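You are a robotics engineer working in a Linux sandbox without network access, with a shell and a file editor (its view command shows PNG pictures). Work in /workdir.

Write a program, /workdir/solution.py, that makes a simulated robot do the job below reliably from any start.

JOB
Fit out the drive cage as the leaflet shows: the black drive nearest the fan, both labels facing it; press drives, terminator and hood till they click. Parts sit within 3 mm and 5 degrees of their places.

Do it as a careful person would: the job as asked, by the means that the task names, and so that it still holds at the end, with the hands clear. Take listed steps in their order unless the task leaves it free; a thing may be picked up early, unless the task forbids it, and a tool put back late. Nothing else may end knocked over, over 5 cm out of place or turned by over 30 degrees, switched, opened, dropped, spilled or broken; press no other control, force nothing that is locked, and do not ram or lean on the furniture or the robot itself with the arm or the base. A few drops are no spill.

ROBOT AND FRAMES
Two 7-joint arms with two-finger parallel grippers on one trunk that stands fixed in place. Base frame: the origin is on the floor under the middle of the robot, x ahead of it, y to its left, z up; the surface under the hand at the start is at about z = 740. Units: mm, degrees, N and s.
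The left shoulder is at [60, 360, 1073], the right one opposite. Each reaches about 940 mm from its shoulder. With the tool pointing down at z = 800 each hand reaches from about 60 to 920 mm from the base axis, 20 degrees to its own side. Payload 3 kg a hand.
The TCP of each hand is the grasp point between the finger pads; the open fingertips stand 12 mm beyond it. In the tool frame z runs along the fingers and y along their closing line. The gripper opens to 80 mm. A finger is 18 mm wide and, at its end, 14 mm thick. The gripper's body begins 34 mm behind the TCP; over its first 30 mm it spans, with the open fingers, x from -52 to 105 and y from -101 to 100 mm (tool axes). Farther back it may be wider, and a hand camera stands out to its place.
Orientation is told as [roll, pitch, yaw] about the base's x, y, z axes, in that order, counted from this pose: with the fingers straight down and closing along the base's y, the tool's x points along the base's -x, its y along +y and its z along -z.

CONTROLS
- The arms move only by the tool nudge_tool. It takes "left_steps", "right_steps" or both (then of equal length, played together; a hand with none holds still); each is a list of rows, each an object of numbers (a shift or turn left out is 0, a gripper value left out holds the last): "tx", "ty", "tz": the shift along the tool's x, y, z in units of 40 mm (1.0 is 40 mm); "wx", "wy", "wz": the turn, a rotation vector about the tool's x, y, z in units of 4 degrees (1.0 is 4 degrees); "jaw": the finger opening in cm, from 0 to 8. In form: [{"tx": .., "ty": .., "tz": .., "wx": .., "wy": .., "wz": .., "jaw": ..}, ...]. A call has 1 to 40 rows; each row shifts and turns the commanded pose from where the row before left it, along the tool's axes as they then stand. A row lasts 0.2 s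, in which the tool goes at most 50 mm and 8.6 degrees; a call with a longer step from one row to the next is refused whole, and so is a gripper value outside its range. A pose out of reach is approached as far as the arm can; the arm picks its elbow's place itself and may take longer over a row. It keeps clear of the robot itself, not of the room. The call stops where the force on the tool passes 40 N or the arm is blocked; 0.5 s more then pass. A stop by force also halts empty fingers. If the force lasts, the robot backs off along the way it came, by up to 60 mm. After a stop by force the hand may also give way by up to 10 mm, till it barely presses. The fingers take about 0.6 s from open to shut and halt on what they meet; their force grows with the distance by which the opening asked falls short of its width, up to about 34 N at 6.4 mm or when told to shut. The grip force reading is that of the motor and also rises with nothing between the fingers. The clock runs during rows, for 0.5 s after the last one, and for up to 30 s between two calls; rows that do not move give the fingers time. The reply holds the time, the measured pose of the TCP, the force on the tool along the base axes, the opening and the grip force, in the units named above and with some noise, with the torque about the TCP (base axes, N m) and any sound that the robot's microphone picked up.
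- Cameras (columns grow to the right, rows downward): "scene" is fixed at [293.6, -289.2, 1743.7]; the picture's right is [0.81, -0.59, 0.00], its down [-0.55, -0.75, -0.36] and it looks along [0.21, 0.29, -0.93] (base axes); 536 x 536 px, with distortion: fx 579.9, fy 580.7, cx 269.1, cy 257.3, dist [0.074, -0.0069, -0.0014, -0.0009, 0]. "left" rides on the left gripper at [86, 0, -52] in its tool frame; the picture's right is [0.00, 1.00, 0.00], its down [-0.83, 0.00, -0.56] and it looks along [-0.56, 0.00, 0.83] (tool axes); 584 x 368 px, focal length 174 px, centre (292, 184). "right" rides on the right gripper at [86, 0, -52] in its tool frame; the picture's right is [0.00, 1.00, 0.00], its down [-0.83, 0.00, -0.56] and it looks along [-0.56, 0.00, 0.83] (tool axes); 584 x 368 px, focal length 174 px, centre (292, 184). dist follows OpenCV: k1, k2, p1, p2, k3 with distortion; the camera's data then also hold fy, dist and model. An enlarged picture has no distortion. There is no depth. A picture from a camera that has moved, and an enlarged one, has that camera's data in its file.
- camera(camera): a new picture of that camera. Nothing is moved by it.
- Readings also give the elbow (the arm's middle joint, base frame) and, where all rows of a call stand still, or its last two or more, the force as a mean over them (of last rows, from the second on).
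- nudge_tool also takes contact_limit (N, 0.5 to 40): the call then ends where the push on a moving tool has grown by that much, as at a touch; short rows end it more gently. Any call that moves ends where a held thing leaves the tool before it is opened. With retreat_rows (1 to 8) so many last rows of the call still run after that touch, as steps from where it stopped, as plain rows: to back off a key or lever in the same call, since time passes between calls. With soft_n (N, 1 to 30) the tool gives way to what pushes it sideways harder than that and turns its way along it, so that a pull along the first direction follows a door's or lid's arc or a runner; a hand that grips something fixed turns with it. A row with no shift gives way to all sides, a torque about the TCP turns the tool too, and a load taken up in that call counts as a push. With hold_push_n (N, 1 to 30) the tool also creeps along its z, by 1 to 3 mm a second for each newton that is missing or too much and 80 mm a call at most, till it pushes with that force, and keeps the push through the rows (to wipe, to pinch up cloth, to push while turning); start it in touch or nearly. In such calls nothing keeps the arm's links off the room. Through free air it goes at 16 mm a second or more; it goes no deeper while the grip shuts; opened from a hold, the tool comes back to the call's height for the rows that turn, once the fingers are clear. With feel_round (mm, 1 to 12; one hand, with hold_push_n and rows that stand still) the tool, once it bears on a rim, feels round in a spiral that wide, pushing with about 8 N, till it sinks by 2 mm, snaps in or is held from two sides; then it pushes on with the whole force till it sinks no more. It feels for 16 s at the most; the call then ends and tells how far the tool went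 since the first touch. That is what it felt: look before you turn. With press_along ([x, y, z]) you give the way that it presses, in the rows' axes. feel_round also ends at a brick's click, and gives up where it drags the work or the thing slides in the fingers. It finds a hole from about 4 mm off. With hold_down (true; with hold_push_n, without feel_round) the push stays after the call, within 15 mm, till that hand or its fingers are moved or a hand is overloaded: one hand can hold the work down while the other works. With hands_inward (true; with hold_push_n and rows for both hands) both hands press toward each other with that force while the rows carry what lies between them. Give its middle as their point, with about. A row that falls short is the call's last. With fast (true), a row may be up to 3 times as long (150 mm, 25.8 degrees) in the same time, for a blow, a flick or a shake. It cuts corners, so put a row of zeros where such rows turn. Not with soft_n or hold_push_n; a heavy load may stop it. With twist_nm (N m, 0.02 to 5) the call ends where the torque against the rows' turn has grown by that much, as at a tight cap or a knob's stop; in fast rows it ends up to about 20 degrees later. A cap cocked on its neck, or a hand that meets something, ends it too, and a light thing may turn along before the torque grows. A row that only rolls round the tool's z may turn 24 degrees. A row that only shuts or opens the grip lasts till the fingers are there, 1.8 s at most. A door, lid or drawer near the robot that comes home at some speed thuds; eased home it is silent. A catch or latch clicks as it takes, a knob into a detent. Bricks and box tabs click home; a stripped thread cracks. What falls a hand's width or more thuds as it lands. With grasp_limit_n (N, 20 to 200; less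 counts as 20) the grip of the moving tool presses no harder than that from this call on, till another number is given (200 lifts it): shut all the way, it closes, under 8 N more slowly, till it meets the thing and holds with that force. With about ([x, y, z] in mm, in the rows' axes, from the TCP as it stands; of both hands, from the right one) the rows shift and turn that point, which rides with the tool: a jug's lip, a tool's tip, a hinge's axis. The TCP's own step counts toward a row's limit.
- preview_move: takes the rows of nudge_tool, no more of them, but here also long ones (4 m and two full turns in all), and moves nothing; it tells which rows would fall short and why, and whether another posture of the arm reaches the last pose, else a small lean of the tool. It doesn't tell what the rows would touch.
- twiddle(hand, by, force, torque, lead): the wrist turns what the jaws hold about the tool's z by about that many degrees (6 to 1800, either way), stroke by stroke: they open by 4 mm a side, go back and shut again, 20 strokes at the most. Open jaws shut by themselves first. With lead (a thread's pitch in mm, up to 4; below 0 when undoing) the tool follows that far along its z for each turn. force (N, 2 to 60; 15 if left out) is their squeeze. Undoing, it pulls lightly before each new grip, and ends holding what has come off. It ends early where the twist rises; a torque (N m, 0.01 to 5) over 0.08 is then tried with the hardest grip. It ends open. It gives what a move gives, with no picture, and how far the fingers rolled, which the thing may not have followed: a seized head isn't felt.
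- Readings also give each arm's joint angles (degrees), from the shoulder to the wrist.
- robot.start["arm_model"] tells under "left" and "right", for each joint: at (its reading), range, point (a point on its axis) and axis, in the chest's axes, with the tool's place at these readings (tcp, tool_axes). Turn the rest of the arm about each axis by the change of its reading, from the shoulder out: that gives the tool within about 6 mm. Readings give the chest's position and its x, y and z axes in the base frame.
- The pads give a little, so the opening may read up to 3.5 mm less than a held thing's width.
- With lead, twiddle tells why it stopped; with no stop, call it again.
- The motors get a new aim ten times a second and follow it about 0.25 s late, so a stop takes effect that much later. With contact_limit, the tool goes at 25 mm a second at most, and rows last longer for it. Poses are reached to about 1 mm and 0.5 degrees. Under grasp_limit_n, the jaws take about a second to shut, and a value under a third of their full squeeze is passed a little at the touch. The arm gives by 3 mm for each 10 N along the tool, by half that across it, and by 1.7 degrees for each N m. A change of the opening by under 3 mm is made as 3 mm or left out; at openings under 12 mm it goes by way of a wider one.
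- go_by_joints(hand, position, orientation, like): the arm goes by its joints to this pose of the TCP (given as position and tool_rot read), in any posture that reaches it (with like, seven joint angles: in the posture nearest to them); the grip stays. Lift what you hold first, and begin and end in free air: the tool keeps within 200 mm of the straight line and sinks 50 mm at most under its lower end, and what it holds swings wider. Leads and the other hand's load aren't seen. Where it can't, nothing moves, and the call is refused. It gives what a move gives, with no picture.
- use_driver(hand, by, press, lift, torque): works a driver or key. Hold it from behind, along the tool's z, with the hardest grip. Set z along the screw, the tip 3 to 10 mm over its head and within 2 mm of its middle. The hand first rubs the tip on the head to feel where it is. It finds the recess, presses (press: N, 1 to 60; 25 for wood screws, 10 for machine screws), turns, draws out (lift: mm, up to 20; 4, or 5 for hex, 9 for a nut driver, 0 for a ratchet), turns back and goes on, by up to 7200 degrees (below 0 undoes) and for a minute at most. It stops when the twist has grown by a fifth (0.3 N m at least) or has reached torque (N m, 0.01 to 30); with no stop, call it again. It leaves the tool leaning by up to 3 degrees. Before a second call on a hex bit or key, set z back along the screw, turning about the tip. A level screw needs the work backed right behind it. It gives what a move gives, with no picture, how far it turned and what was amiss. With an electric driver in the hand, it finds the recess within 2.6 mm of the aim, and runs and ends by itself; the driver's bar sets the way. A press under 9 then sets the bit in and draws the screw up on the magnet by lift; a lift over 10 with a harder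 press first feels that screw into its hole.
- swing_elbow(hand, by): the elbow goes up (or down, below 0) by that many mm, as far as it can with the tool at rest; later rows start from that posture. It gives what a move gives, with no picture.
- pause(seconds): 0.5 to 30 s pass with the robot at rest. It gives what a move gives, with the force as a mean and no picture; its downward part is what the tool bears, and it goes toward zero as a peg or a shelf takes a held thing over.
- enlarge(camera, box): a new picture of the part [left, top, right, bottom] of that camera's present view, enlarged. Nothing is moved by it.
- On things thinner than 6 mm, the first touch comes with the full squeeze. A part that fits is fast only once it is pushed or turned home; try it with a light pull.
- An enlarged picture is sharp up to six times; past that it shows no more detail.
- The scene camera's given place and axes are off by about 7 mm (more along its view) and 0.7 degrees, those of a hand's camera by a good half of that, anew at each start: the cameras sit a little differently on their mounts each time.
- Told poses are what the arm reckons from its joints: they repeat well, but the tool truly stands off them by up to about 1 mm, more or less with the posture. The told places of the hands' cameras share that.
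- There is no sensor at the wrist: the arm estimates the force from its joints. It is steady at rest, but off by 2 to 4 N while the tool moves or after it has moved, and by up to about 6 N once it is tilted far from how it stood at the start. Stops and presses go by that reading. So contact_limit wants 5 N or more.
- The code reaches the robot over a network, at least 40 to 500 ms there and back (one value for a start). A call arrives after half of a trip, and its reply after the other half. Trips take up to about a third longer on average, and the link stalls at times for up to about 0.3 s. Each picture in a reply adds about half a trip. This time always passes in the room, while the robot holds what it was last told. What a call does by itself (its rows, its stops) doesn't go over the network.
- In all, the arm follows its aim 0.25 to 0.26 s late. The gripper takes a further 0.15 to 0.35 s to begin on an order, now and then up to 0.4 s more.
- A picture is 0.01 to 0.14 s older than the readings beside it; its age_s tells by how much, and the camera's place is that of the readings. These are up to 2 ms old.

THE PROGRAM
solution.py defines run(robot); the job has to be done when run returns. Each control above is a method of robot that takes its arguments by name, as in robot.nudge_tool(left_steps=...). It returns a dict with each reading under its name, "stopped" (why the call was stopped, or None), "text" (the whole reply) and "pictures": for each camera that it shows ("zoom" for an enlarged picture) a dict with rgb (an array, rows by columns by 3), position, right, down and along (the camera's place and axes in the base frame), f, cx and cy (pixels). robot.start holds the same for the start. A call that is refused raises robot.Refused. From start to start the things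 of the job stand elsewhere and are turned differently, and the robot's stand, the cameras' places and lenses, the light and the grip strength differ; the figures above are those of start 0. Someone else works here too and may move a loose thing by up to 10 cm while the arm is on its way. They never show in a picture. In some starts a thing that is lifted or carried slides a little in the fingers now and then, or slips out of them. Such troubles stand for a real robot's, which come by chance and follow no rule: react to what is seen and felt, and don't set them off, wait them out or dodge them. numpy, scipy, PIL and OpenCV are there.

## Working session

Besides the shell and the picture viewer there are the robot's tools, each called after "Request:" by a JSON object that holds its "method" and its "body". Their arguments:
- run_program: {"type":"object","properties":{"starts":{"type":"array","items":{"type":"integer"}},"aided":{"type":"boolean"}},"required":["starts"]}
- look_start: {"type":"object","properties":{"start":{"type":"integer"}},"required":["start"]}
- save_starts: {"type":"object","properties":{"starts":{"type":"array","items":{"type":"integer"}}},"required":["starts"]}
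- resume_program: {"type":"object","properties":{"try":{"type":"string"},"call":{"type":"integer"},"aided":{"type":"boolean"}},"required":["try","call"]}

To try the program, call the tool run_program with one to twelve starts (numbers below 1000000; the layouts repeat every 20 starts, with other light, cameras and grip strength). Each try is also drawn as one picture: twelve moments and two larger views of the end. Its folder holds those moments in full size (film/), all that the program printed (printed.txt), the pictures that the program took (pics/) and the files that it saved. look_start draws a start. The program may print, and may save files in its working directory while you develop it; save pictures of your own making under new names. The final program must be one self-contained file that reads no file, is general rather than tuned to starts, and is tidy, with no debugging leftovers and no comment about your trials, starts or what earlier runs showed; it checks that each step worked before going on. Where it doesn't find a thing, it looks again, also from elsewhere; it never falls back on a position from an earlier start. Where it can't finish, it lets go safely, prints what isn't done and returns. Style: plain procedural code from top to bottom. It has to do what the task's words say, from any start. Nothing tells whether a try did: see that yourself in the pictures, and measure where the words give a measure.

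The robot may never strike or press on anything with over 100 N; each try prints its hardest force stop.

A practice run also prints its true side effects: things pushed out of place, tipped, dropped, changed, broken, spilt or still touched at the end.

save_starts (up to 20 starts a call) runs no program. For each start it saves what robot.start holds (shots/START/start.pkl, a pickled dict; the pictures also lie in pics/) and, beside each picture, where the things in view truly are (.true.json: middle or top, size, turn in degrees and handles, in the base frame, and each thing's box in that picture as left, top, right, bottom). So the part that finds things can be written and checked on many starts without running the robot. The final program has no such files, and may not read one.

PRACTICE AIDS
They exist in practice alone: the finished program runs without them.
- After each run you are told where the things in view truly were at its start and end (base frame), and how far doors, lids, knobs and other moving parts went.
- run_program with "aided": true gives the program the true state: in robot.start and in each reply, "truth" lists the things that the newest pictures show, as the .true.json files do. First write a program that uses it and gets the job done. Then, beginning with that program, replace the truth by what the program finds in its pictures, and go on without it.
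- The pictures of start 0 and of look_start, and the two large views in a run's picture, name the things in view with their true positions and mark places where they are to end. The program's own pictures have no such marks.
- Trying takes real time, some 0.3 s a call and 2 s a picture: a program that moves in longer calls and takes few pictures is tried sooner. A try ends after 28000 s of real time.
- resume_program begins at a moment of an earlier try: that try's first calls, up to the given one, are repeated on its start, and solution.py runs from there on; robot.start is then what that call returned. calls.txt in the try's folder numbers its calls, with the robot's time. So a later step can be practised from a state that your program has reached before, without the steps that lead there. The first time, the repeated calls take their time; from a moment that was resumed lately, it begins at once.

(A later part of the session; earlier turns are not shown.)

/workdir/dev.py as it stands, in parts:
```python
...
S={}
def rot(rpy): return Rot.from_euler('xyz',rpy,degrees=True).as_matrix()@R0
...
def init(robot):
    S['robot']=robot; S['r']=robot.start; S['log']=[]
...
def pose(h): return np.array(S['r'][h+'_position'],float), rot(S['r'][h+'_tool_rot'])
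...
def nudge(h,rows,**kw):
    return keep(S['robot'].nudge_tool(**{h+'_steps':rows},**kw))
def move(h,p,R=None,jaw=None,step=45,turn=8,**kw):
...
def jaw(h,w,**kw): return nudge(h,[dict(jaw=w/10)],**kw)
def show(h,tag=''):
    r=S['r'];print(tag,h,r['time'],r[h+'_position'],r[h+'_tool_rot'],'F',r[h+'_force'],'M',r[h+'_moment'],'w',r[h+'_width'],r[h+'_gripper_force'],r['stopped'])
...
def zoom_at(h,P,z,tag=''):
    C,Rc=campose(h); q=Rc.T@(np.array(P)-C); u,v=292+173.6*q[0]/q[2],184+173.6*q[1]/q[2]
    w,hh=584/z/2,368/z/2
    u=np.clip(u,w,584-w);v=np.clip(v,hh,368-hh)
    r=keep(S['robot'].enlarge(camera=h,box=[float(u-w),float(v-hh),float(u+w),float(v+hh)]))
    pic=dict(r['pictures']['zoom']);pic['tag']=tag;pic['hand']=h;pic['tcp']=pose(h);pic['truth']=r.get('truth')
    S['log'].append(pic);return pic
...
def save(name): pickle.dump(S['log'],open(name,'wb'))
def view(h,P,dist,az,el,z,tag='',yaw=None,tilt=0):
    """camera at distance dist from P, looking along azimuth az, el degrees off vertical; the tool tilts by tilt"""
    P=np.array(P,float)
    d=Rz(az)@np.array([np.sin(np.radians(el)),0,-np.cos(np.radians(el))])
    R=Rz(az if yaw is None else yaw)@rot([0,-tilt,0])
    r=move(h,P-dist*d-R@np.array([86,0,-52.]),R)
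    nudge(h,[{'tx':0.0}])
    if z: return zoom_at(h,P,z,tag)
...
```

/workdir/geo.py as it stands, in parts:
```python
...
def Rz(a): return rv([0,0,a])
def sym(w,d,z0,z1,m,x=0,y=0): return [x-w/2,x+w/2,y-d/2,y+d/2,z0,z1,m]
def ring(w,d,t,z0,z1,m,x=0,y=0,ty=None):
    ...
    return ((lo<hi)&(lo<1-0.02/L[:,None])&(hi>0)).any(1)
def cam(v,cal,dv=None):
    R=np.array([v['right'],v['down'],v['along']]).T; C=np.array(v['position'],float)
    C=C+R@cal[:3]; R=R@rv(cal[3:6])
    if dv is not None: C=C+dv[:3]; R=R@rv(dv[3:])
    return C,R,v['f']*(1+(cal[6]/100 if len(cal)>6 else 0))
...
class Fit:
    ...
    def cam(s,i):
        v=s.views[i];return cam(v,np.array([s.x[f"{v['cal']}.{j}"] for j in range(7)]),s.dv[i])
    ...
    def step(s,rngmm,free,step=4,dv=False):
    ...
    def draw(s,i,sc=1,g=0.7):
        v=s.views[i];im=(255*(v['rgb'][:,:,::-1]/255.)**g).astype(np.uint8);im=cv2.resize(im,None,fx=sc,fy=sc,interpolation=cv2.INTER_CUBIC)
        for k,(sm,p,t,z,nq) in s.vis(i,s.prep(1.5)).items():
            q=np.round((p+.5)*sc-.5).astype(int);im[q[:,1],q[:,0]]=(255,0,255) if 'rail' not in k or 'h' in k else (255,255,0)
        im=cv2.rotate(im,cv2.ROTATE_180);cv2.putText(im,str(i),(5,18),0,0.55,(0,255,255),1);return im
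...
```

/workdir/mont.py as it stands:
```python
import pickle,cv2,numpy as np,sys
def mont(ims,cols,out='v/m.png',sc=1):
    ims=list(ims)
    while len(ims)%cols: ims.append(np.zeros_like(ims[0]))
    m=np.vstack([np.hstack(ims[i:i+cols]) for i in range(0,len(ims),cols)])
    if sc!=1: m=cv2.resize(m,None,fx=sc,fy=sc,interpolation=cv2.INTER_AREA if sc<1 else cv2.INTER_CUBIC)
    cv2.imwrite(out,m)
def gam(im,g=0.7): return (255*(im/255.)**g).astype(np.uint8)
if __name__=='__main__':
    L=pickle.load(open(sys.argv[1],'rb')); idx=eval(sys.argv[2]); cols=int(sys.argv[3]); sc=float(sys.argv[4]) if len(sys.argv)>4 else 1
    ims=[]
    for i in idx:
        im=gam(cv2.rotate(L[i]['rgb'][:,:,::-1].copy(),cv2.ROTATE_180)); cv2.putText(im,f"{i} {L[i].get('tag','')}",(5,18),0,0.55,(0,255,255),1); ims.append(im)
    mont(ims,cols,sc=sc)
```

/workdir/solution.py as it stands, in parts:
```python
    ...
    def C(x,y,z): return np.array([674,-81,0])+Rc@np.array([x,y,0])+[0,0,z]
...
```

```bash
cd /workdir; python3 - <<'E'
s=open('geo.py').read()
a=s.index('def sym(');b=s.index('def cam(')
new='''def blk(x0,x1,y0,y1,z0,z1,m=0,ch=(0,0,0,0),h=0):
    if x0>x1: x0,x1,ch=x1,x0,(ch[1],ch[0],ch[2],ch[3])
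    if y0>y1: y0,y1,ch=y1,y0,(ch[0],ch[1],ch[3],ch[2])
    if h==0: return [[x0,x1,y0,y1,z0,z1,0,0,0,0,m]]
    return [[x0,x1,y0,y1,z0,z1-h,0,0,0,0,m],[x0,x1,y0,y1,z1-h,z1,*ch,m]]
def sym(w,d,z0,z1,m=0,x=0,y=0,c=0,h=0): return blk(x-w/2,x+w/2,y-d/2,y+d/2,z0,z1,m,(c,c,c,c),h)
def ring(w,d,wi,di,z0,z1,m=0,x=0,y=0,co=0,ci=0,h=0):
    o=[]
    for s in (-1,1):
        o+=blk(x+s*wi/2,x+s*w/2,y-d/2,y+d/2,z0,z1,m,(ci,co,co,co),h)+blk(x-w/2,x+w/2,y+s*di/2,y+s*d/2,z0,z1,m,(co,co,ci,co),h)
    return o
ED=np.array([(0,1),(2,3),(4,5),(6,7),(0,2),(1,3),(4,6),(5,7),(0,4),(1,5),(2,6),(3,7)])
def corners(B):
    K=np.zeros((len(B),8,3))
    for k in range(8):
        i,j,t=k&1,k>>1&1,k>>2
        K[:,k,0]=B[:,i]+t*(1-2*i)*B[:,6+i];K[:,k,1]=B[:,2+j]+t*(1-2*j)*B[:,8+j];K[:,k,2]=B[:,4+t]
    return K
def planes(B):
    N=np.zeros((len(B),6,3));h=B[:,5]-B[:,4]
    for k in range(4): N[:,k,k//2]=2*(k%2)-1;N[:,k,2]=B[:,6+k]/h
    N[:,4,2]=-1;N[:,5,2]=1;N/=np.linalg.norm(N,axis=2,keepdims=True)
    return N,np.einsum('bkc,bvc->bkv',N,corners(B)).max(2)
_sc={}
def samples(B,step):
    K=corners(B);out=[]
    for i in range(len(B)):
        for e,(a,b) in enumerate(ED):
            L=np.linalg.norm(K[i,a]-K[i,b])
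            if L<1.2: continue
            n=max(1,int(L/step))
            for t in (np.arange(n)+.5)/n: out.append((i,a,b,t))
    out=np.array(out); P,D=place(B,out)
    u=np.cross(D,[.37,.51,.77]);u/=np.linalg.norm(u,axis=1,keepdims=True);v=np.cross(D,u);N,d=planes(B);occ=[]
    near=((P@N.reshape(-1,3).T).reshape(len(P),-1,6)-d).max(2)<0.05;pi,bi=np.nonzero(near)
    for a in np.arange(24)*np.pi/12:
        Q=P+0.02*(np.cos(a)*u+np.sin(a)*v)
        ins=(np.einsum('nkc,nc->nk',N[bi],Q[pi])<d[bi]).all(1);o=np.zeros(len(P));np.maximum.at(o,pi,ins*(B[bi,10]+1));occ.append(o)
    occ=np.array(occ).T; n=(occ>0).sum(1)
    two=occ.max(1)!=np.where(occ>0,occ,999).min(1)
    keep=(n<24)&(n>0)&((n!=12)|two)
    _,first=np.unique(np.round(P*4),axis=0,return_index=True); f=np.zeros(len(P),bool); f[first]=True
    return out[keep&f],np.where((n>12)&~two,3,1)[keep&f]
def place(B,s):
    K=corners(B);i=s[:,0].astype(int);A=K[i,s[:,1].astype(int)];D=K[i,s[:,2].astype(int)]-A
    return A+s[:,3:4]*D,D/np.linalg.norm(D,axis=1,keepdims=True)
def blocked(B,c,P,eps=0.03):
    N,d=planes(B);N=N.reshape(-1,3);den=((P-c)@N.T).astype(np.float32);num=(d.ravel()-eps-N@c).astype(np.float32)
    den[abs(den)<1e-7]=1e-7;t=num/den
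    lo=np.where(den<0,t,0).reshape(len(P),-1,6).max(2);hi=np.where(den>0,t,1).reshape(len(P),-1,6).min(2)
    return (lo<hi).any(1)
'''
open('geo.py','w').write(s[:a]+new+s[b:])
E
cat > models.py <<'E'
from geo import *
def cage(d):
    o=sym(220,178,0,d.ct,0,d.ox,d.oy)
    o+=ring(d.wo,d.do,d.wi,d.di,d.ct,d.H,1,co=d.rc,h=d.rch)+ring(d.wf,d.df,d.wo-1,d.do-1,d.f0,d.f1,1)
    o+=sym(d.wi,d.di,d.ct,d.pcb,3)
    for sy in (-1,1):
        y=sy*d.sy
        o+=ring(d.dsw,d.dsd,d.dsi,d.dsj,d.pcb,d.dsz,2,0,y)
        for sx in (-1,1):
            o+=blk(sx*d.rx,sx*d.wi/2,y-d.cy,y+d.cy,d.pcb,d.cf,2)
            for s in (-1,1):
                o+=blk(sx*d.rx,sx*d.wi/2,y+s*d.cy,y+s*d.cy2,d.pcb,d.rz,2,(0,0,d.cc,0),d.cch)
                o+=blk(sx*d.rx,sx*d.lx,y+s*d.ly,y+s*d.cy,d.pcb,d.lz,2,(0,d.lc,0,0),d.lch)
    for sx in (-1,1):
        o+=blk(sx*d.b1,sx*d.b2,-d.do/2,d.y5,d.ct,d.bz,2,(d.bc,0,0,0),d.bch)
        o+=blk(sx*d.b0,sx*d.b1,-d.do/2,d.y1,d.bf,d.bz,2,(0,0,0,d.bc),d.bch)
        o+=blk(sx*d.b0,sx*d.b1,d.y2,d.y3,d.bf,d.bz,2,(0,0,d.bc2,d.bc2),d.bch)
        o+=blk(sx*d.b0,sx*d.b1,d.y4,d.y5,d.bf,d.bz,2,(0,0,d.bc,0),d.bch)
    o+=blk(-d.b1,d.b1,d.y5,-d.do/2,d.bf0,d.bf,2)
    o+=sym(d.pw,d.pd,d.ct,d.pz,3,d.tx,d.ty)+ring(d.tw,d.td,d.twi,d.tdi,d.pz,d.tz,4,d.tx,d.ty,ci=d.tc,h=d.tch)
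    o+=sym(d.l1w,d.l1d,d.ct,d.ct+.2,4,0,d.l1y)+sym(d.l2w,d.l2d,d.ct,d.ct+.2,4,d.tx,d.l2y)
    return o
def rh(d):
    o=sym(210,180,0,d.ht)+blk(-105,105,d.rwy,90,d.ht,d.rwz)
    for x in (-78,-26,26,78): o+=ring(d.rpw,d.rpd,d.rpwi,d.rpdi,d.ht,d.rpz,0,x,d.rpy)
    o+=ring(d.fpw,d.fpd,d.fpwi,d.fpdi,d.ht,d.fpz,0,-52,d.fpy)+ring(d.fpw,d.gpd,d.fpwi,d.gpdi,d.ht,d.gpz,0,52,d.fpy)
    return o
def dh(d):
    o=sym(200,250,0,d.ht)+blk(-100,100,d.dwy,125,d.ht,d.rwz)
    for y in (d.dpy1,d.dpy2): o+=ring(d.dpw,d.dpd,d.dpwi,d.dpdi,d.ht,d.dpz,0,d.dpx,y)
    return o+ring(d.tpw,d.tpd,d.tpwi,d.tpdi,d.ht,d.tpz,0,d.tpx,d.tpy)
def rail(d):
    o=blk(-d.rt/2,d.rweb,-d.rtw/2,d.rtw/2,0,146,0,(0,d.rtc,d.rtc2,d.rtc2),d.rtch)
    for s in (-1,1): o+=blk(-d.rt/2,d.rt/2,s*d.rtw/2,s*d.rw/2,0,d.rsh,0,(0,0,d.rfc,0),d.rfch)
    return o
def drive(d): return sym(d.dw,d.dd,-d.dl,0)+blk(-d.lw,d.lw,-d.dd/2-.1,-d.dd/2,-d.lb,-d.lt,1)
def fan(d): return sym(d.fw,d.fd,0,d.fh)+sym(d.ftw,d.ftd,d.fh,102)
def filt(d): return sym(d.gw,d.gd,0,d.gh)+sym(d.gtw,d.gtd,d.gh,102)
def term(d): return sym(d.ew,d.ed,-d.eh,0)
def hood(d): return sym(d.hw,d.hd,0,d.hh)+sym(d.kw,d.kd,d.hh,54,1)
models=dict(cage=cage,rh=rh,dh=dh,rail=rail,drive=drive,fan=fan,filt=filt,term=term,hood=hood)
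dims=dict(ct=7,ox=24,oy=-33,wo=118,do=102,wi=112,di=96,H=145,rc=1.5,rch=2,wf=124,df=108,f0=134,f1=137,pcb=10,sy=22,dsw=64,dsd=25,dsi=46,dsj=7,dsz=20,
 rx=44.8,cy=17,cy2=20,cf=22,rz=145,cc=1.5,cch=3,lx=47,ly=13.8,lz=145,lc=1,lch=3,
 b0=36,b1=41,b2=44,y1=-56.5,y2=-82,y3=-85,y4=-91.5,y5=-95,bz=110,bc=1.2,bc2=.8,bch=3,bf=45,bf0=41,
 pw=27,pd=63,pz=10,tx=108,ty=-87.5,tw=16,td=49,twi=7,tdi=39,tz=22,tc=1.5,tch=2,l1w=71,l1d=13,l1y=-110,l2w=45,l2d=8,l2y=-48,
 ht=10,rwy=87,rwz=27,rpw=14,rpd=39,rpwi=9,rpdi=34,rpz=44,rpy=37.5,fpw=86,fpd=31,fpwi=81,fpdi=26,fpz=23,fpy=-50,gpd=12,gpdi=7,gpz=23,
 dwy=122,dpy1=25,dpy2=85,dpx=-30,dpw=108,dpd=32,dpwi=103,dpdi=27,dpz=50,tpw=18,tpd=50,tpwi=8,tpdi=40,tpz=18,tpx=72,tpy=-40,
 rt=8,rweb=0,rtw=27,rtc=2,rtc2=2,rtch=3,rw=33,rsh=129,rfc=1,rfch=2,dw=101.6,dd=26,dl=147,lw=40,lb=115,lt=13.4,
 fw=80,fd=25,fh=80,ftw=30,ftd=10,gw=80,gd=6,gh=80,gtw=30,gtd=6,ew=16,ed=48,eh=30,hw=124,hd=107,hh=34,kw=56,kd=12)
E
cat > fit2.py <<'E'
from models import *
from mont import mont
V=pickle.load(open('runs/004_start1/views.pkl','rb'))
for v in V: v['cal']=v['hand']
s1=[1,1,.1,1e-4,1e-4,1];s2=[1,1,1,1,1,1]
c=np.array([673.5,-81,740])+Rz(-91)@[-24,33,0]
objs=dict(cage=('cage',[*c,0,0,-91.05],s1),rh=('rh',[666.5,194,740,0,0,-97],s1),dh=('dh',[665.5,-336.5,740,0,0,-78.6],s1),
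 silver=('drive',[742,-289.5,905,0,0,-78.6],s2),black=('drive',[683,-301.5,905,0,0,-78.6],s2),fan=('fan',[622.5,251,750,0,0,-97],s2),filt=('filt',[610.5,148,750,0,0,-97],s2),
 r0=('rail',[713.7,266.5,750,0,0,83+180],s2),r1=('rail',[707.5,215,750,0,0,83+180],s2),r2=('rail',[701,163,750,0,0,83],s2),r3=('rail',[694.7,111.7,750,0,0,83],s2),
 term=('term',[640,-415,790,0,0,-78.6],s2),hood=('hood',[556,-288,747.5,3.5,-4.5,-79],[3,3,3,3,3,1]))
F=Fit(V,models,dims,objs)
x1=pickle.load(open('x1.pkl','rb'))
for k in x1:
    if k[:4] in('left','righ'): F.x[k]=x1[k]
if __name__=='__main__':
  for r in (3,2,1.5): F.step(r,lambda k:'.' in k)
  for r in (2,1.5,1,1,.7,.7,.5): F.step(r,lambda k:True,step=3,dv=r<1)
  pickle.dump((F.x,F.dv),open('x2.pkl','wb'))
  print(' '.join(f'{k}={v:.2f}' for k,v in F.x.items()))
  mont([F.draw(i,1.5) for i in (0,1,6,7,9,10)],2)
E
time python3 fit2.py
```

```text
rng 3 n 36269 med 0.91
rng 2 n 35669 med 0.72
rng 1.5 n 35282 med 0.66
rng 2 n 46854 med 0.43
rng 1.5 n 45751 med 0.38
rng 1 n 46565 med 0.35
rng 1 n 46567 med 0.35
rng 0.7 n 45964 med 0.31
rng 0.7 n 46113 med 0.31
rng 0.5 n 45179 med 0.31
ct=6.60 ox=24.72 oy=-32.75 wo=117.31 do=101.66 wi=110.98 di=95.31 H=144.26 rc=1.26 rch=2.16 wf=124.21 df=108.48 f0=132.95 f1=135.97 pcb=11.99 sy=23.05 dsw=64.51 dsd=20.65 dsi=46.78 dsj=7.18 dsz=19.21 rx=44.31 cy=18.22 cy2=20.91 cf=19.22 rz=144.03 cc=0.07 cch=3.00 lx=46.58 ly=12.91 lz=143.38 lc=0.78 lch=3.32 b0=35.47 b1=40.35 b2=43.53 y1=-55.56 y2=-81.16 y3=-84.35 y4=-90.92 y5=-94.23 bz=109.34 bc=1.23 bc2=0.98 bch=2.14 bf=44.00 bf0=38.68 pw=25.77 pd=61.89 pz=11.53 tx=107.63 ty=-87.71 tw=14.60 td=49.39 twi=7.90 tdi=40.93 tz=21.75 tc=0.35 tch=2.38 l1w=70.00 l1d=13.22 l1y=-108.95 l2w=44.06 l2d=8.15 l2y=-47.47 ht=8.94 rwy=85.16 rwz=25.83 rpw=14.84 rpd=39.76 rpwi=10.40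 rpdi=35.14 rpz=43.17 rpy=37.53 fpw=86.96 fpd=32.04 fpwi=82.64 fpdi=27.27 fpz=23.00 fpy=-50.32 gpd=12.63 gpdi=7.97 gpz=30.88 dwy=122.11 dpy1=24.68 dpy2=84.77 dpx=-29.97 dpw=109.25 dpd=31.39 dpwi=104.50 dpdi=27.96 dpz=49.62 tpw=16.60 tpd=51.14 tpwi=8.00 tpdi=40.00 tpz=18.18 tpx=72.17 tpy=-40.19 rt=7.98 rweb=0.08 rtw=26.83 rtc=2.19 rtc2=1.42 rtch=3.69 rw=32.85 rsh=127.49 rfc=2.01 rfch=2.39 dw=101.53 dd=26.15 dl=147.43 lw=39.07 lb=113.25 lt=13.00 fw=79.66 fd=24.89 fh=80.12 ftw=28.94 ftd=11.64 gw=79.91 gd=6.32 gh=79.94 gtw=29.44 gtd=5.54 ew=15.39 ed=46.95 eh=30.92 hw=124.08 hd=106.80 hh=34.59 kw=56.74 kd=12.48 cage.0=706.34 cage.1=-56.84 cage.2=739.98 cage.3=0.00 cage.4=0.00 cage.5=-91.11 rh.0=665.79 rh.1=193.57 rh.2=740.06 rh.3=0.00 rh.4=0.00 rh.5=-97.03 dh.0=665.57 dh.1=-335.19 dh.2=740.01 dh.3=0.00 dh.4=0.00 dh.5=-78.56 silver.0=741.75 silver.1=-288.83 silver.2=904.37 silver.3=0.06 silver.4=0.02 silver.5=-78.42 black.0=682.88 black.1=-300.90 black.2=904.51 black.3=-0.06 black.4=0.01 black.5=-78.42 fan.0=622.28 fan.1=251.34 fan.2=749.03 fan.3=0.00 fan.4=0.10 fan.5=-97.03 filt.0=609.55 filt.1=148.21 filt.2=749.29 filt.3=0.04 filt.4=0.07 filt.5=-97.06 r0.0=712.68 r0.1=266.29 r0.2=749.58 r0.3=-0.07 r0.4=-0.02 r0.5=263.02 r1.0=706.18 r1.1=214.69 r1.2=749.59 r1.3=-0.12 r1.4=-0.03 r1.5=263.00 r2.0=699.92 r2.1=163.31 r2.2=749.61 r2.3=0.08 r2.4=-0.12 r2.5=82.99 r3.0=693.48 r3.1=111.70 r3.2=749.49 r3.3=0.14 r3.4=-0.08 r3.5=82.99 term.0=640.44 term.1=-413.89 term.2=789.81 term.3=0.18 term.4=-0.17 term.5=-78.52 hood.0=558.86 hood.1=-289.23 hood.2=747.48 hood.3=4.34 hood.4=-3.87 hood.5=-78.94 left.0=0.30 left.1=-1.01 left.2=7.51 left.3=0.02 left.4=0.33 left.5=-0.33 left.6=0.00 right.0=0.16 right.1=-2.37 right.2=-3.24 right.3=0.25 right.4=-0.49 right.5=-0.46 right.6=0.00
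real	0m36.402s
user	1m3.479s
sys	0m1.574s
```

View /workdir/v/m.png

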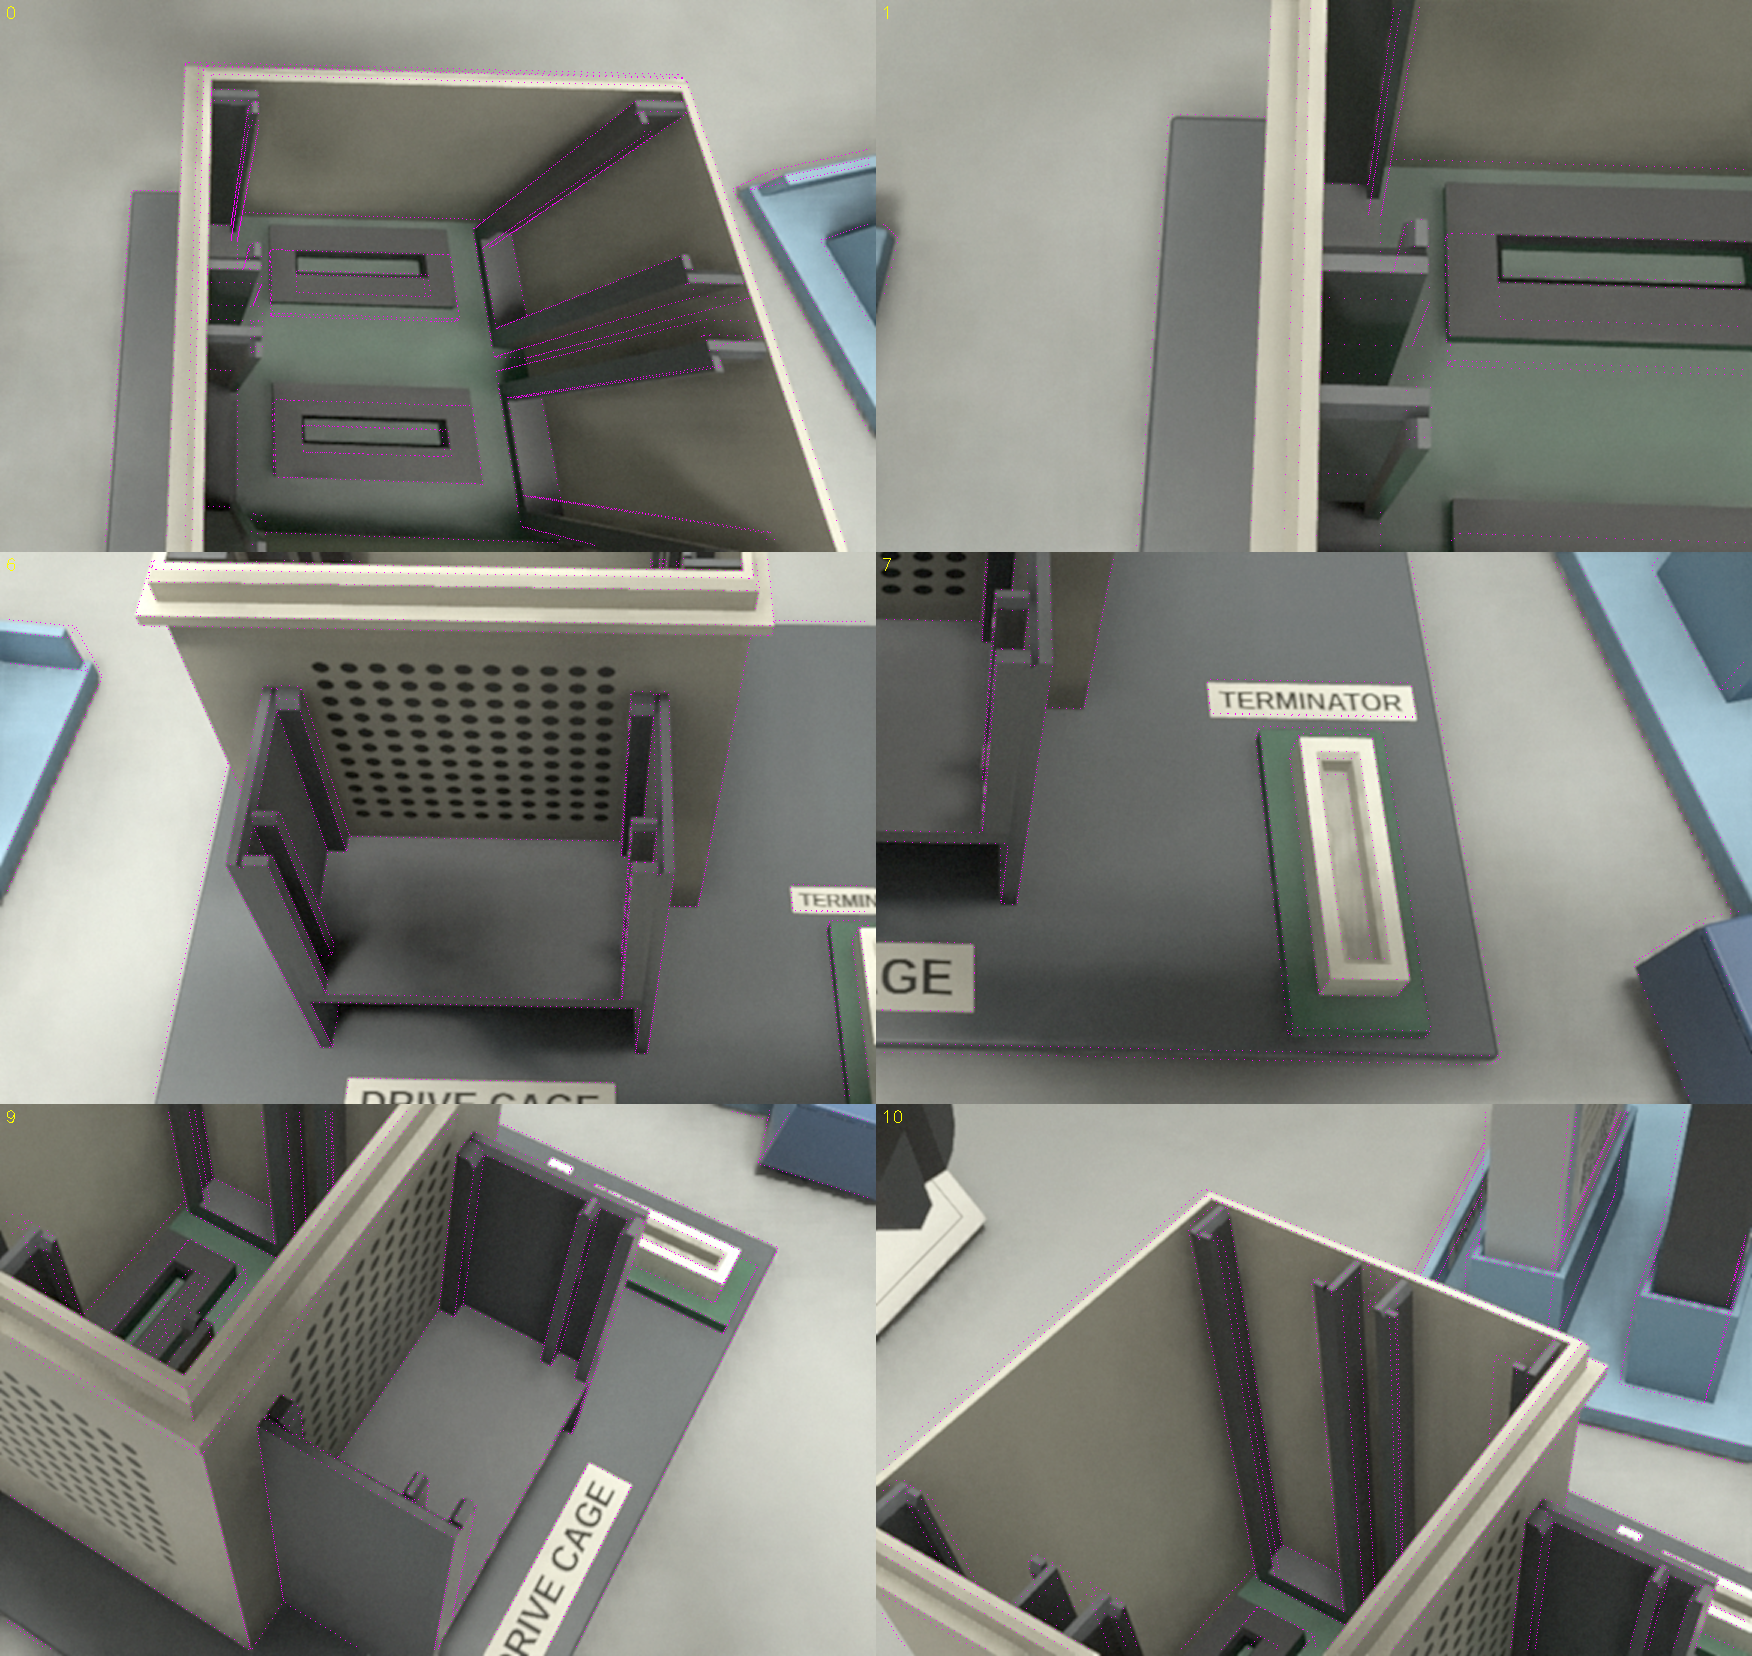

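```bash
cd /workdir; cat > truth.py <<'E'
import json,numpy as np
def truth(s):
    d={}
    for c in ['scene','left','right']:
        for t in json.load(open(f'/workdir/shots/{s}/pics/000_{c}.true.json'))['things']: d[(t['name'],tuple(t['centre']))]=t
    return list(d.values())
E
cat > t.py <<'E'
from truth import *
from geo import Rz
SH=dict(L=np.array([60,360.]),R=np.array([60,-360.]))
def marg(h,p,z): 
    return int(719-np.hypot(np.linalg.norm(p[:2]-SH[h])-88,z+207-1073))
for s in range(20):
    T=truth(s);g=lambda n:[t for t in T if t['name']==n]
    c=g('drive cage')[0];C=lambda x,y:np.array(c['centre'])+Rz(c['yaw'])@[x-24.7,y+32.8,0]
    o=f'{s:2d} slotsL '+str([marg('L',C(x,y),1030) for x in(-53,53) for y in(-25,25)])+' slotsR '+str(min(marg('R',C(x,y),1030) for x in(-53,53) for y in(-25,25)))
    o+=' railsR '+str([marg('R',np.array(t['centre']),930) for t in g('guide rail')])+' railsL '+str(min(marg('L',np.array(t['centre']),930) for t in g('guide rail')))
    o+=f" fan placeL {marg('L',C(0,-68),950)},{marg('L',C(0,-88),950)} pickR {marg('R',np.array(g('fan cassette')[0]['centre']),880)},{marg('R',np.array(g('dust filter')[0]['centre']),880)}"
    o+=f" drvR {marg('R',np.array(g('silver disk drive')[0]['centre']),950)} {marg('R',C(0,25),1050)} {marg('R',C(0,-25),1050)} term {marg('R',C(108,-88),790)}"
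    print(o)
E
python3 t.py
```

```text
 0 slotsL [41, 85, 76, 122] slotsR 140 railsR [-20, 17, 54, 88] railsL 211 fan placeL 35,16 pickR 58,137 drvR 202 203 171 term 76
 1 slotsL [64, 22, 9, -30] slotsR 25 railsR [-100, -61, -23, 12] railsL 121 fan placeL 88,104 pickR -23,57 drvR 115 44 87 term 210
 2 slotsL [48, 8, -18, -54] slotsR 23 railsR [-63, -30, 1, 30] railsL 90 fan placeL 62,76 pickR 20,89 drvR 121 34 80 term 189
 3 slotsL [32, 78, 54, 101] slotsR 0 railsR [-169, -131, -95, -59] railsL 138 fan placeL 18,-1 pickR -91,-12 drvR 69 65 32 term -67
 4 slotsL [30, -10, 82, 39] slotsR 143 railsR [18, 56, 92, 126] railsL 195 fan placeL 109,125 pickR 96,176 drvR 214 190 187 term 307
 5 slotsL [0, 19, -94, -76] slotsR 2 railsR [-97, -64, -32, -2] railsL 55 fan placeL -51,-61 pickR -14,55 drvR 55 40 66 term 20
 6 slotsL [160, 186, 74, 96] slotsR 107 railsR [-57, -12, 32, 76] railsL 259 fan placeL 111,100 pickR 6,101 drvR 214 140 170 term 139
 7 slotsL [151, 107, 106, 64] slotsR 81 railsR [-67, -27, 10, 47] railsL 220 fan placeL 185,203 pickR 55,91 drvR 190 108 145 term 286
 8 slotsL [102, 66, 28, -4] slotsR 50 railsR [-58, -16, 24, 64] railsL 185 fan placeL 110,122 pickR 12,100 drvR 173 60 106 term 212
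 9 slotsL [49, 39, 149, 138] slotsR 74 railsR [-93, -55, -18, 16] railsL 242 fan placeL 122,124 pickR -15,64 drvR 194 138 100 term 126
10 slotsL [163, 116, 140, 94] slotsR -20 railsR [-161, -124, -88, -53] railsL 207 fan placeL 213,232 pickR -81,-4 drvR 109 12 44 term 187
11 slotsL [80, 115, 7, 38] slotsR 61 railsR [-25, 13, 48, 83] railsL 150 fan placeL 29,14 pickR 54,133 drvR 174 103 119 term 53
12 slotsL [-69, -51, 23, 44] slotsR 74 railsR [-103, -67, -32, 0] railsL 105 fan placeL -27,-37 pickR -22,53 drvR 116 125 78 term 46
13 slotsL [135, 171, 195, 234] slotsR 105 railsR [-134, -86, -39, 7] railsL 272 fan placeL 150,134 pickR -77,20 drvR 178 167 128 term 40
14 slotsL [44, 25, 139, 117] slotsR 132 railsR [-17, 22, 61, 97] railsL 224 fan placeL 123,129 pickR 58,141 drvR 208 195 163 term 211
15 slotsL [230, 240, 132, 140] slotsR 65 railsR [-105, -56, -7, 41] railsL 245 fan placeL 189,183 pickR -78,45 drvR 180 87 128 term 135
16 slotsL [75, 88, 172, 187] slotsR 190 railsR [-29, 12, 53, 93] railsL 270 fan placeL 127,119 pickR 41,129 drvR 246 234 187 term 146
17 slotsL [168, 125, 115, 75] slotsR 128 railsR [12, 53, 94, 133] railsL 268 fan placeL 196,212 pickR 84,172 drvR 241 154 191 term 333
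18 slotsL [36, 26, 137, 125] slotsR 97 railsR [-47, -2, 41, 84] railsL 262 fan placeL 109,112 pickR 17,111 drvR 189 160 123 term 149
19 slotsL [-48, -20, 31, 62] slotsR 95 railsR [-87, -44, -1, 39] railsL 156 fan placeL -21,-34 pickR -18,72 drvR 119 145 98 term 39
```

```bash
cd /workdir; cat > solution.py <<'E'
import sys; sys.path.insert(0,'/workdir')
from dev import *
def run(robot):
    init(robot)
    c=np.array([541,-72,0.]); Rc=Rz(-98)
    def C(x,y,z): return c+Rc@np.array([x-24.7,y+32.8,0])+[0,0,z]
    move('right',[500,-300,1150],rot([0,0,0]))
    # the right gripper seen by the left camera
    move('right',[560,-120,1100],rot([0,0,0]))
    T=np.array([560,-120,1160.])
    for az,tl in ((-90,45),(-60,45)):
        view('left',T,330,az,85,2,'grip',tilt=tl); show('left'); S['log'][-1]['other']=pose('right')
    move('right',[560,-120,1100],rot([0,0,90]))
    for az,tl in ((-90,45),):
        view('left',T,330,az,85,2,'grip',tilt=tl); show('left'); S['log'][-1]['other']=pose('right')
        zoom_at('left',[560,-120,1110],5,'fingers'); S['log'][-1]['other']=pose('right')
        jaw('right',10); zoom_at('left',[560,-120,1110],5,'fingers'); S['log'][-1]['other']=pose('right')
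        move('right',[560,-120,1100],rot([0,0,0])); zoom_at('left',[560,-120,1110],5,'fingers'); S['log'][-1]['other']=pose('right')
    zoom_at('right',[560,-120,1100],2,'own');jaw('right',80)
    move('left',[450,400,1150],rot([0,0,0]))
    for h in ('right','left'):
      for az in ((0,60,120,180,-60) if h=='right' else (0,-90,-180)):
        view(h,C(0,0,885),170,az,25,0); show(h)
        zoom_at(h,C(0,-20,830),2,'all')
        for P in (C(-50,0,875),C(50,0,875),C(0,-75,845)): zoom_at(h,P,4.5,'z')
        zoom_at(h,C(108,-88,760),6,'z')
      if h=='right':
        move(h,[500,-350,1100],rot([0,0,0]))
    h='left'
    move(h,[500,200,1100],rot([0,0,0]))
    for i in range(8):
        r=nudge(h,[dict(tx=0.2/40,wy=0.1/4)]);show(h,'small')
    for i in range(4):
        r=nudge(h,[dict(tx=0.)]);show(h,'zero')
    for i in range(8):
        r=nudge(h,[dict(tx=-0.2/40,wy=-0.1/4)]);show(h,'small')
    print(robot.preview_move(left_steps=[dict(tx=-5.),dict(tx=-5.),dict(tx=5,wz=-40)]))
    print(robot.preview_move(left_steps=[dict(tx=-1.)]))
    r=robot.go_by_joints(hand='left',position=[500,200,1100],orientation=[0,0,-170]);print(r['text'])
    save('views.pkl')
E
```

```text
(no output)
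```

Request:
{"method": "run_program", "body": {"starts": [17]}}

```text
start 17: the program ran to its end; ended at 86 s after 101 calls; force stops 2, the hardest at 53 N; side effects: none; picture: runs/005_start17/film.png
truly, at the start (base frame, mm): drive cage middle [541.0, -72.0, 812.0], turned -98.0 degrees; guide rail middle [540.0, 270.0, 823.0], turned 88.0 degrees; guide rail middle [538.0, 218.0, 823.0], turned 88.0 degrees; guide rail middle [536.0, 166.0, 823.0], turned -92.0 degrees; guide rail middle [534.0, 114.0, 823.0], turned -92.0 degrees; fan cassette middle [451.0, 247.0, 801.0], turned -92.0 degrees; dust filter middle [447.0, 143.0, 801.0], turned -92.0 degrees; silver disk drive middle [618.0, -339.0, 828.0], turned -93.0 degrees; black disk drive middle [558.0, -335.0, 828.0], turned -93.0 degrees; terminator middle [489.0, -434.0, 771.0], turned -93.0 degrees; cage hood middle [436.0, -280.0, 775.0], turned 179.0 degrees; rail holder middle [499.0, 193.0, 762.0], turned -92.0 degrees; drive holder middle [532.0, -364.0, 765.0], turned -93.0 degrees; drive cage leaflet middle [851.0, -72.0, 873.0], turned -81.0 degrees
truly, at the end (base frame, mm): drive cage middle [541.0, -72.0, 812.0], turned -98.0 degrees; guide rail middle [540.0, 270.0, 823.0], turned 88.0 degrees; guide rail middle [538.0, 218.0, 823.0], turned 88.0 degrees; guide rail middle [536.0, 166.0, 823.0], turned -92.0 degrees; guide rail middle [534.0, 114.0, 823.0], turned -92.0 degrees; fan cassette middle [451.0, 247.0, 801.0], turned -92.0 degrees; dust filter middle [447.0, 143.0, 801.0], turned -92.0 degrees; silver disk drive middle [618.0, -339.0, 828.0], turned -93.0 degrees; black disk drive middle [558.0, -335.0, 828.0], turned -93.0 degrees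; terminator middle [489.0, -434.0, 771.0], turned -93.0 degrees; cage hood middle [436.0, -280.0, 775.0], turned 179.0 degrees; drive cage leaflet middle [851.0, -72.0, 873.0], turned -81.0 degrees; rail holder middle [499.0, 193.0, 762.0], turned -92.0 degrees; drive holder middle [532.0, -364.0, 765.0], turned -93.0 degrees
 199.6, 1100.3] [0.4, 0.5, 0.4] F [1.9, -0.8, 1.0] M [-0.02, 0.1, 0.07] w 75.1 0.0 None
zero left 72.7 [497.3, 199.6, 1100.3] [0.4, 0.5, 0.4] F [1.7, -0.9, 1.0] M [-0.02, 0.08, 0.07] w 75.1 0.1 None
zero left 73.5 [497.3, 199.6, 1100.3] [0.4, 0.5, 0.4] F [1.8, -0.9, 1.0] M [-0.01, 0.08, 0.07] w 75.1 0.1 None
zero left 74.4 [497.3, 199.6, 1100.3] [0.4, 0.5, 0.4] F [1.6, -1.0, 1.0] M [-0.02, 0.06, 0.07] w 75.1 0.1 None
small left 75.2 [497.3, 199.6, 1100.3] [0.4, 0.5, 0.4] F [1.8, -1.0, 0.9] M [-0.01, 0.09, 0.05] w 75.1 0.0 None
small left 76.0 [498.5, 199.6, 1100.3] [0.4, 0.5, 0.4] F [1.4, -0.2, 0.8] M [-0.16, 0.07, 0.11] w 75.1 0.0 None
small left 76.8 [498.4, 199.6, 1100.3] [0.4, 0.5, 0.4] F [1.4, -0.2, 1.0] M [-0.16, 0.06, 0.11] w 75.1 0.1 None
small left 77.7 [498.4, 199.6, 1100.3] [0.4, 0.5, 0.4] F [1.4, -0.2, 0.9] M [-0.16, 0.06, 0.11] w 75.1 0.1 None
small left 78.5 [498.4, 199.6, 1100.3] [0.4, 0.5, 0.4] F [1.4, -0.2, 0.9] M [-0.15, 0.07, 0.1] w 75.1 0.2 None
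small left 79.3 [498.2, 199.7, 1100.2] [0.3, 0.0, 0.4] F [1.1, -0.1, 0.5] M [-0.16, 0.13, 0.13] w 75.1 0.1 None
small left 80.2 [499.1, 199.6, 1100.4] [0.3, 0.0, 0.4] F [1.0, 0.4, 0.8] M [-0.2, 0.04, 0.15] w 75.1 0.1 None
small left 81.0 [499.0, 199.6, 1100.4] [0.3, 0.0, 0.4] F [0.8, 0.1, 0.8] M [-0.17, 0.05, 0.15] w 75.1 0.0 None
{'stopped': None, 'text': 'left hand would fall short: row 2, 3 (row 2: the arm is stretched; short by 88.0 mm and 0.0 degrees; another posture of the arm reaches the last pose)', 'left hand would fall short': 'row 2, 3 (row 2: the arm is stretched; short by 88.0 mm and 0.0 degrees; another posture of the arm reaches the last pose)', 'pictures': {}}
{'stopped': None, 'text': 'every row is in reach', 'every row is in reach': '', 'pictures': {}}
time: 85.6
left_position: [500.1, 200.4, 1099.7]
left_tool_rot: [-0.1, 0.0, -170.0]
left_force: [2.2, 1.5, 2.2]
left_moment: [-0.1, 0.25, -0.06]
left_width: 75.1
left_gripper_force: 0.0
left_joint angles: [92.3, -36.3, -62.0, 128.6, -33.1, 73.5, -123.6]
left_elbow: [138.8, 513.0, 1350.8]
right_position: [587.5, -87.1, 973.3]
right_tool_rot: [0.5, 1.3, -79.6]
right_force: [0.0, 0.1, 1.0]
right_moment: [0.09, -0.01, 0.06]
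right_width: 79.9
right_gripper_force: 0.0
right_joint angles: [-38.4, 95.2, 105.9, 109.7, -89.4, 105.3, -209.8]
right_elbow: [356.9, -495.1, 1067.0]
chest position: [0.1, 0.0, 1073.0]
chest axes: [[1.0, 0.0, 0.0], [0.0, 1.0, 0.0], [0.0, 0.0, 1.0]]
head pan, tilt: [-5.9, 41.5]
stops so far: 2, the hardest at 53 N
```

```bash
cd /workdir; head -32 runs/005_start17/printed.txt | cut -c1-260; python3 mont.py runs/005_start17/views.pkl 'range(0,9)' 3
```

```text
 left 7.7 [559.6, 111.1, 1212.8] [0.1, -44.9, -90.1] F [0.6, 0.4, 1.1] M [-0.03, 0.23, -0.11] w 79.9 0.1 None
 left 10.3 [445.3, 80.9, 1212.4] [0.0, -45.0, -59.9] F [0.9, -0.9, 1.1] M [0.07, 0.17, 0.08] w 79.9 0.0 None
 left 16.7 [559.2, 110.5, 1213.3] [-0.3, -45.2, -89.7] F [0.5, -1.0, 1.5] M [0.1, 0.21, 0.03] w 79.9 0.0 None
 right 29.2 [590.9, -51.8, 987.4] [0.0, 0.2, 0.1] F [0.4, -1.6, -0.6] M [0.23, -0.03, 0.1] w 79.9 0.0 None
 right 33.2 [584.0, -39.6, 987.4] [0.2, 0.1, 59.7] F [1.8, -0.4, -1.4] M [-0.01, 0.12, -0.03] w 79.9 0.0 None
 right 37.2 [569.9, -40.5, 986.8] [-0.3, 0.1, 120.2] F [1.3, -1.9, 0.8] M [0.22, 0.12, 0.06] w 79.9 0.1 None
 right 41.3 [563.0, -52.1, 987.0] [-0.1, 0.1, 180.0] F [0.5, -2.0, -0.9] M [0.27, -0.02, 0.02] w 79.9 0.0 None
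 right 46.9 [580.7, -63.0, 987.0] [-0.1, 0.0, -78.4] F [-0.5, -1.4, -0.2] M [0.2, -0.21, -0.02] w 79.9 0.1 None
 left 52.0 [552.2, 87.8, 1036.3] [-1.4, -0.4, 0.3] F [-6.4, 26.8, 9.0] M [-1.11, -0.16, -0.08] w 77.0 0.1 None
STOP stopped in row 2 (left hand): the force on the tool passed its limit at 53 N (the readings are from after the stop) (hand on the other arm); the commanded pose is now the measured one
 left 54.9 [558.1, 83.4, 1034.9] [-1.9, -0.6, -5.2] F [-0.5, 7.5, 2.7] M [-0.44, -0.06, 0.12] w 74.3 0.1 None
STOP stopped in row 13 (left hand): the force on the tool passed its limit at 40 N (the readings are from after the stop) (hand on the other arm); the commanded pose is now the measured one
 left 60.1 [567.4, 22.8, 1017.5] [0.1, -3.2, -96.7] F [0.0, 1.0, 2.0] M [-0.22, 0.03, 0.04] w 75.1 0.1 None
small left 65.2 [499.3, 199.5, 1100.3] [0.3, 0.0, 0.4] F [1.4, -1.3, 1.0] M [-0.02, 0.04, 0.02] w 75.1 0.0 None
small left 66.1 [499.3, 199.5, 1100.3] [0.3, 0.0, 0.4] F [1.4, -1.3, 1.1] M [0.0, 0.04, 0.04] w 75.1 0.0 None
small left 66.9 [497.9, 199.5, 1100.5] [0.3, 0.0, 0.4] F [1.8, -1.5, 1.5] M [0.04, 0.11, 0.0] w 75.1 0.0 None
small left 67.7 [498.0, 199.5, 1100.6] [0.3, 0.0, 0.4] F [1.8, -1.6, 1.4] M [0.02, 0.11, -0.01] w 75.1 0.0 None
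small left 68.5 [498.2, 199.5, 1100.6] [0.4, 0.5, 0.4] F [1.3, -0.9, 1.2] M [-0.07, 0.06, 0.01] w 75.1 0.1 None
small left 69.4 [498.1, 199.5, 1100.6] [0.4, 0.5, 0.4] F [1.2, -1.0, 1.2] M [-0.06, 0.04, 0.0] w 75.1 0.0 None
small left 70.2 [498.1, 199.5, 1100.6] [0.4, 0.5, 0.4] F [1.1, -0.8, 1.2] M [-0.06, 0.04, 0.0] w 75.1 0.1 None
small left 71.0 [497.2, 199.6, 1100.3] [0.4, 0.5, 0.4] F [1.6, -0.9, 1.2] M [-0.02, 0.05, 0.06] w 75.1 0.0 None
zero left 71.9 [497.3, 199.6, 1100.3] [0.4, 0.5, 0.4] F [1.9, -0.8, 1.0] M [-0.02, 0.1, 0.07] w 75.1 0.0 None
zero left 72.7 [497.3, 199.6, 1100.3] [0.4, 0.5, 0.4] F [1.7, -0.9, 1.0] M [-0.02, 0.08, 0.07] w 75.1 0.1 None
zero left 73.5 [497.3, 199.6, 1100.3] [0.4, 0.5, 0.4] F [1.8, -0.9, 1.0] M [-0.01, 0.08, 0.07] w 75.1 0.1 None
zero left 74.4 [497.3, 199.6, 1100.3] [0.4, 0.5, 0.4] F [1.6, -1.0, 1.0] M [-0.02, 0.06, 0.07] w 75.1 0.1 None
small left 75.2 [497.3, 199.6, 1100.3] [0.4, 0.5, 0.4] F [1.8, -1.0, 0.9] M [-0.01, 0.09, 0.05] w 75.1 0.0 None
small left 76.0 [498.5, 199.6, 1100.3] [0.4, 0.5, 0.4] F [1.4, -0.2, 0.8] M [-0.16, 0.07, 0.11] w 75.1 0.0 None
small left 76.8 [498.4, 199.6, 1100.3] [0.4, 0.5, 0.4] F [1.4, -0.2, 1.0] M [-0.16, 0.06, 0.11] w 75.1 0.1 None
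small left 77.7 [498.4, 199.6, 1100.3] [0.4, 0.5, 0.4] F [1.4, -0.2, 0.9] M [-0.16, 0.06, 0.11] w 75.1 0.1 None
small left 78.5 [498.4, 199.6, 1100.3] [0.4, 0.5, 0.4] F [1.4, -0.2, 0.9] M [-0.15, 0.07, 0.1] w 75.1 0.2 None
small left 79.3 [498.2, 199.7, 1100.2] [0.3, 0.0, 0.4] F [1.1, -0.1, 0.5] M [-0.16, 0.13, 0.13] w 75.1 0.1 None
small left 80.2 [499.1, 199.6, 1100.4] [0.3, 0.0, 0.4] F [1.0, 0.4, 0.8] M [-0.2, 0.04, 0.15] w 75.1 0.1 None
```

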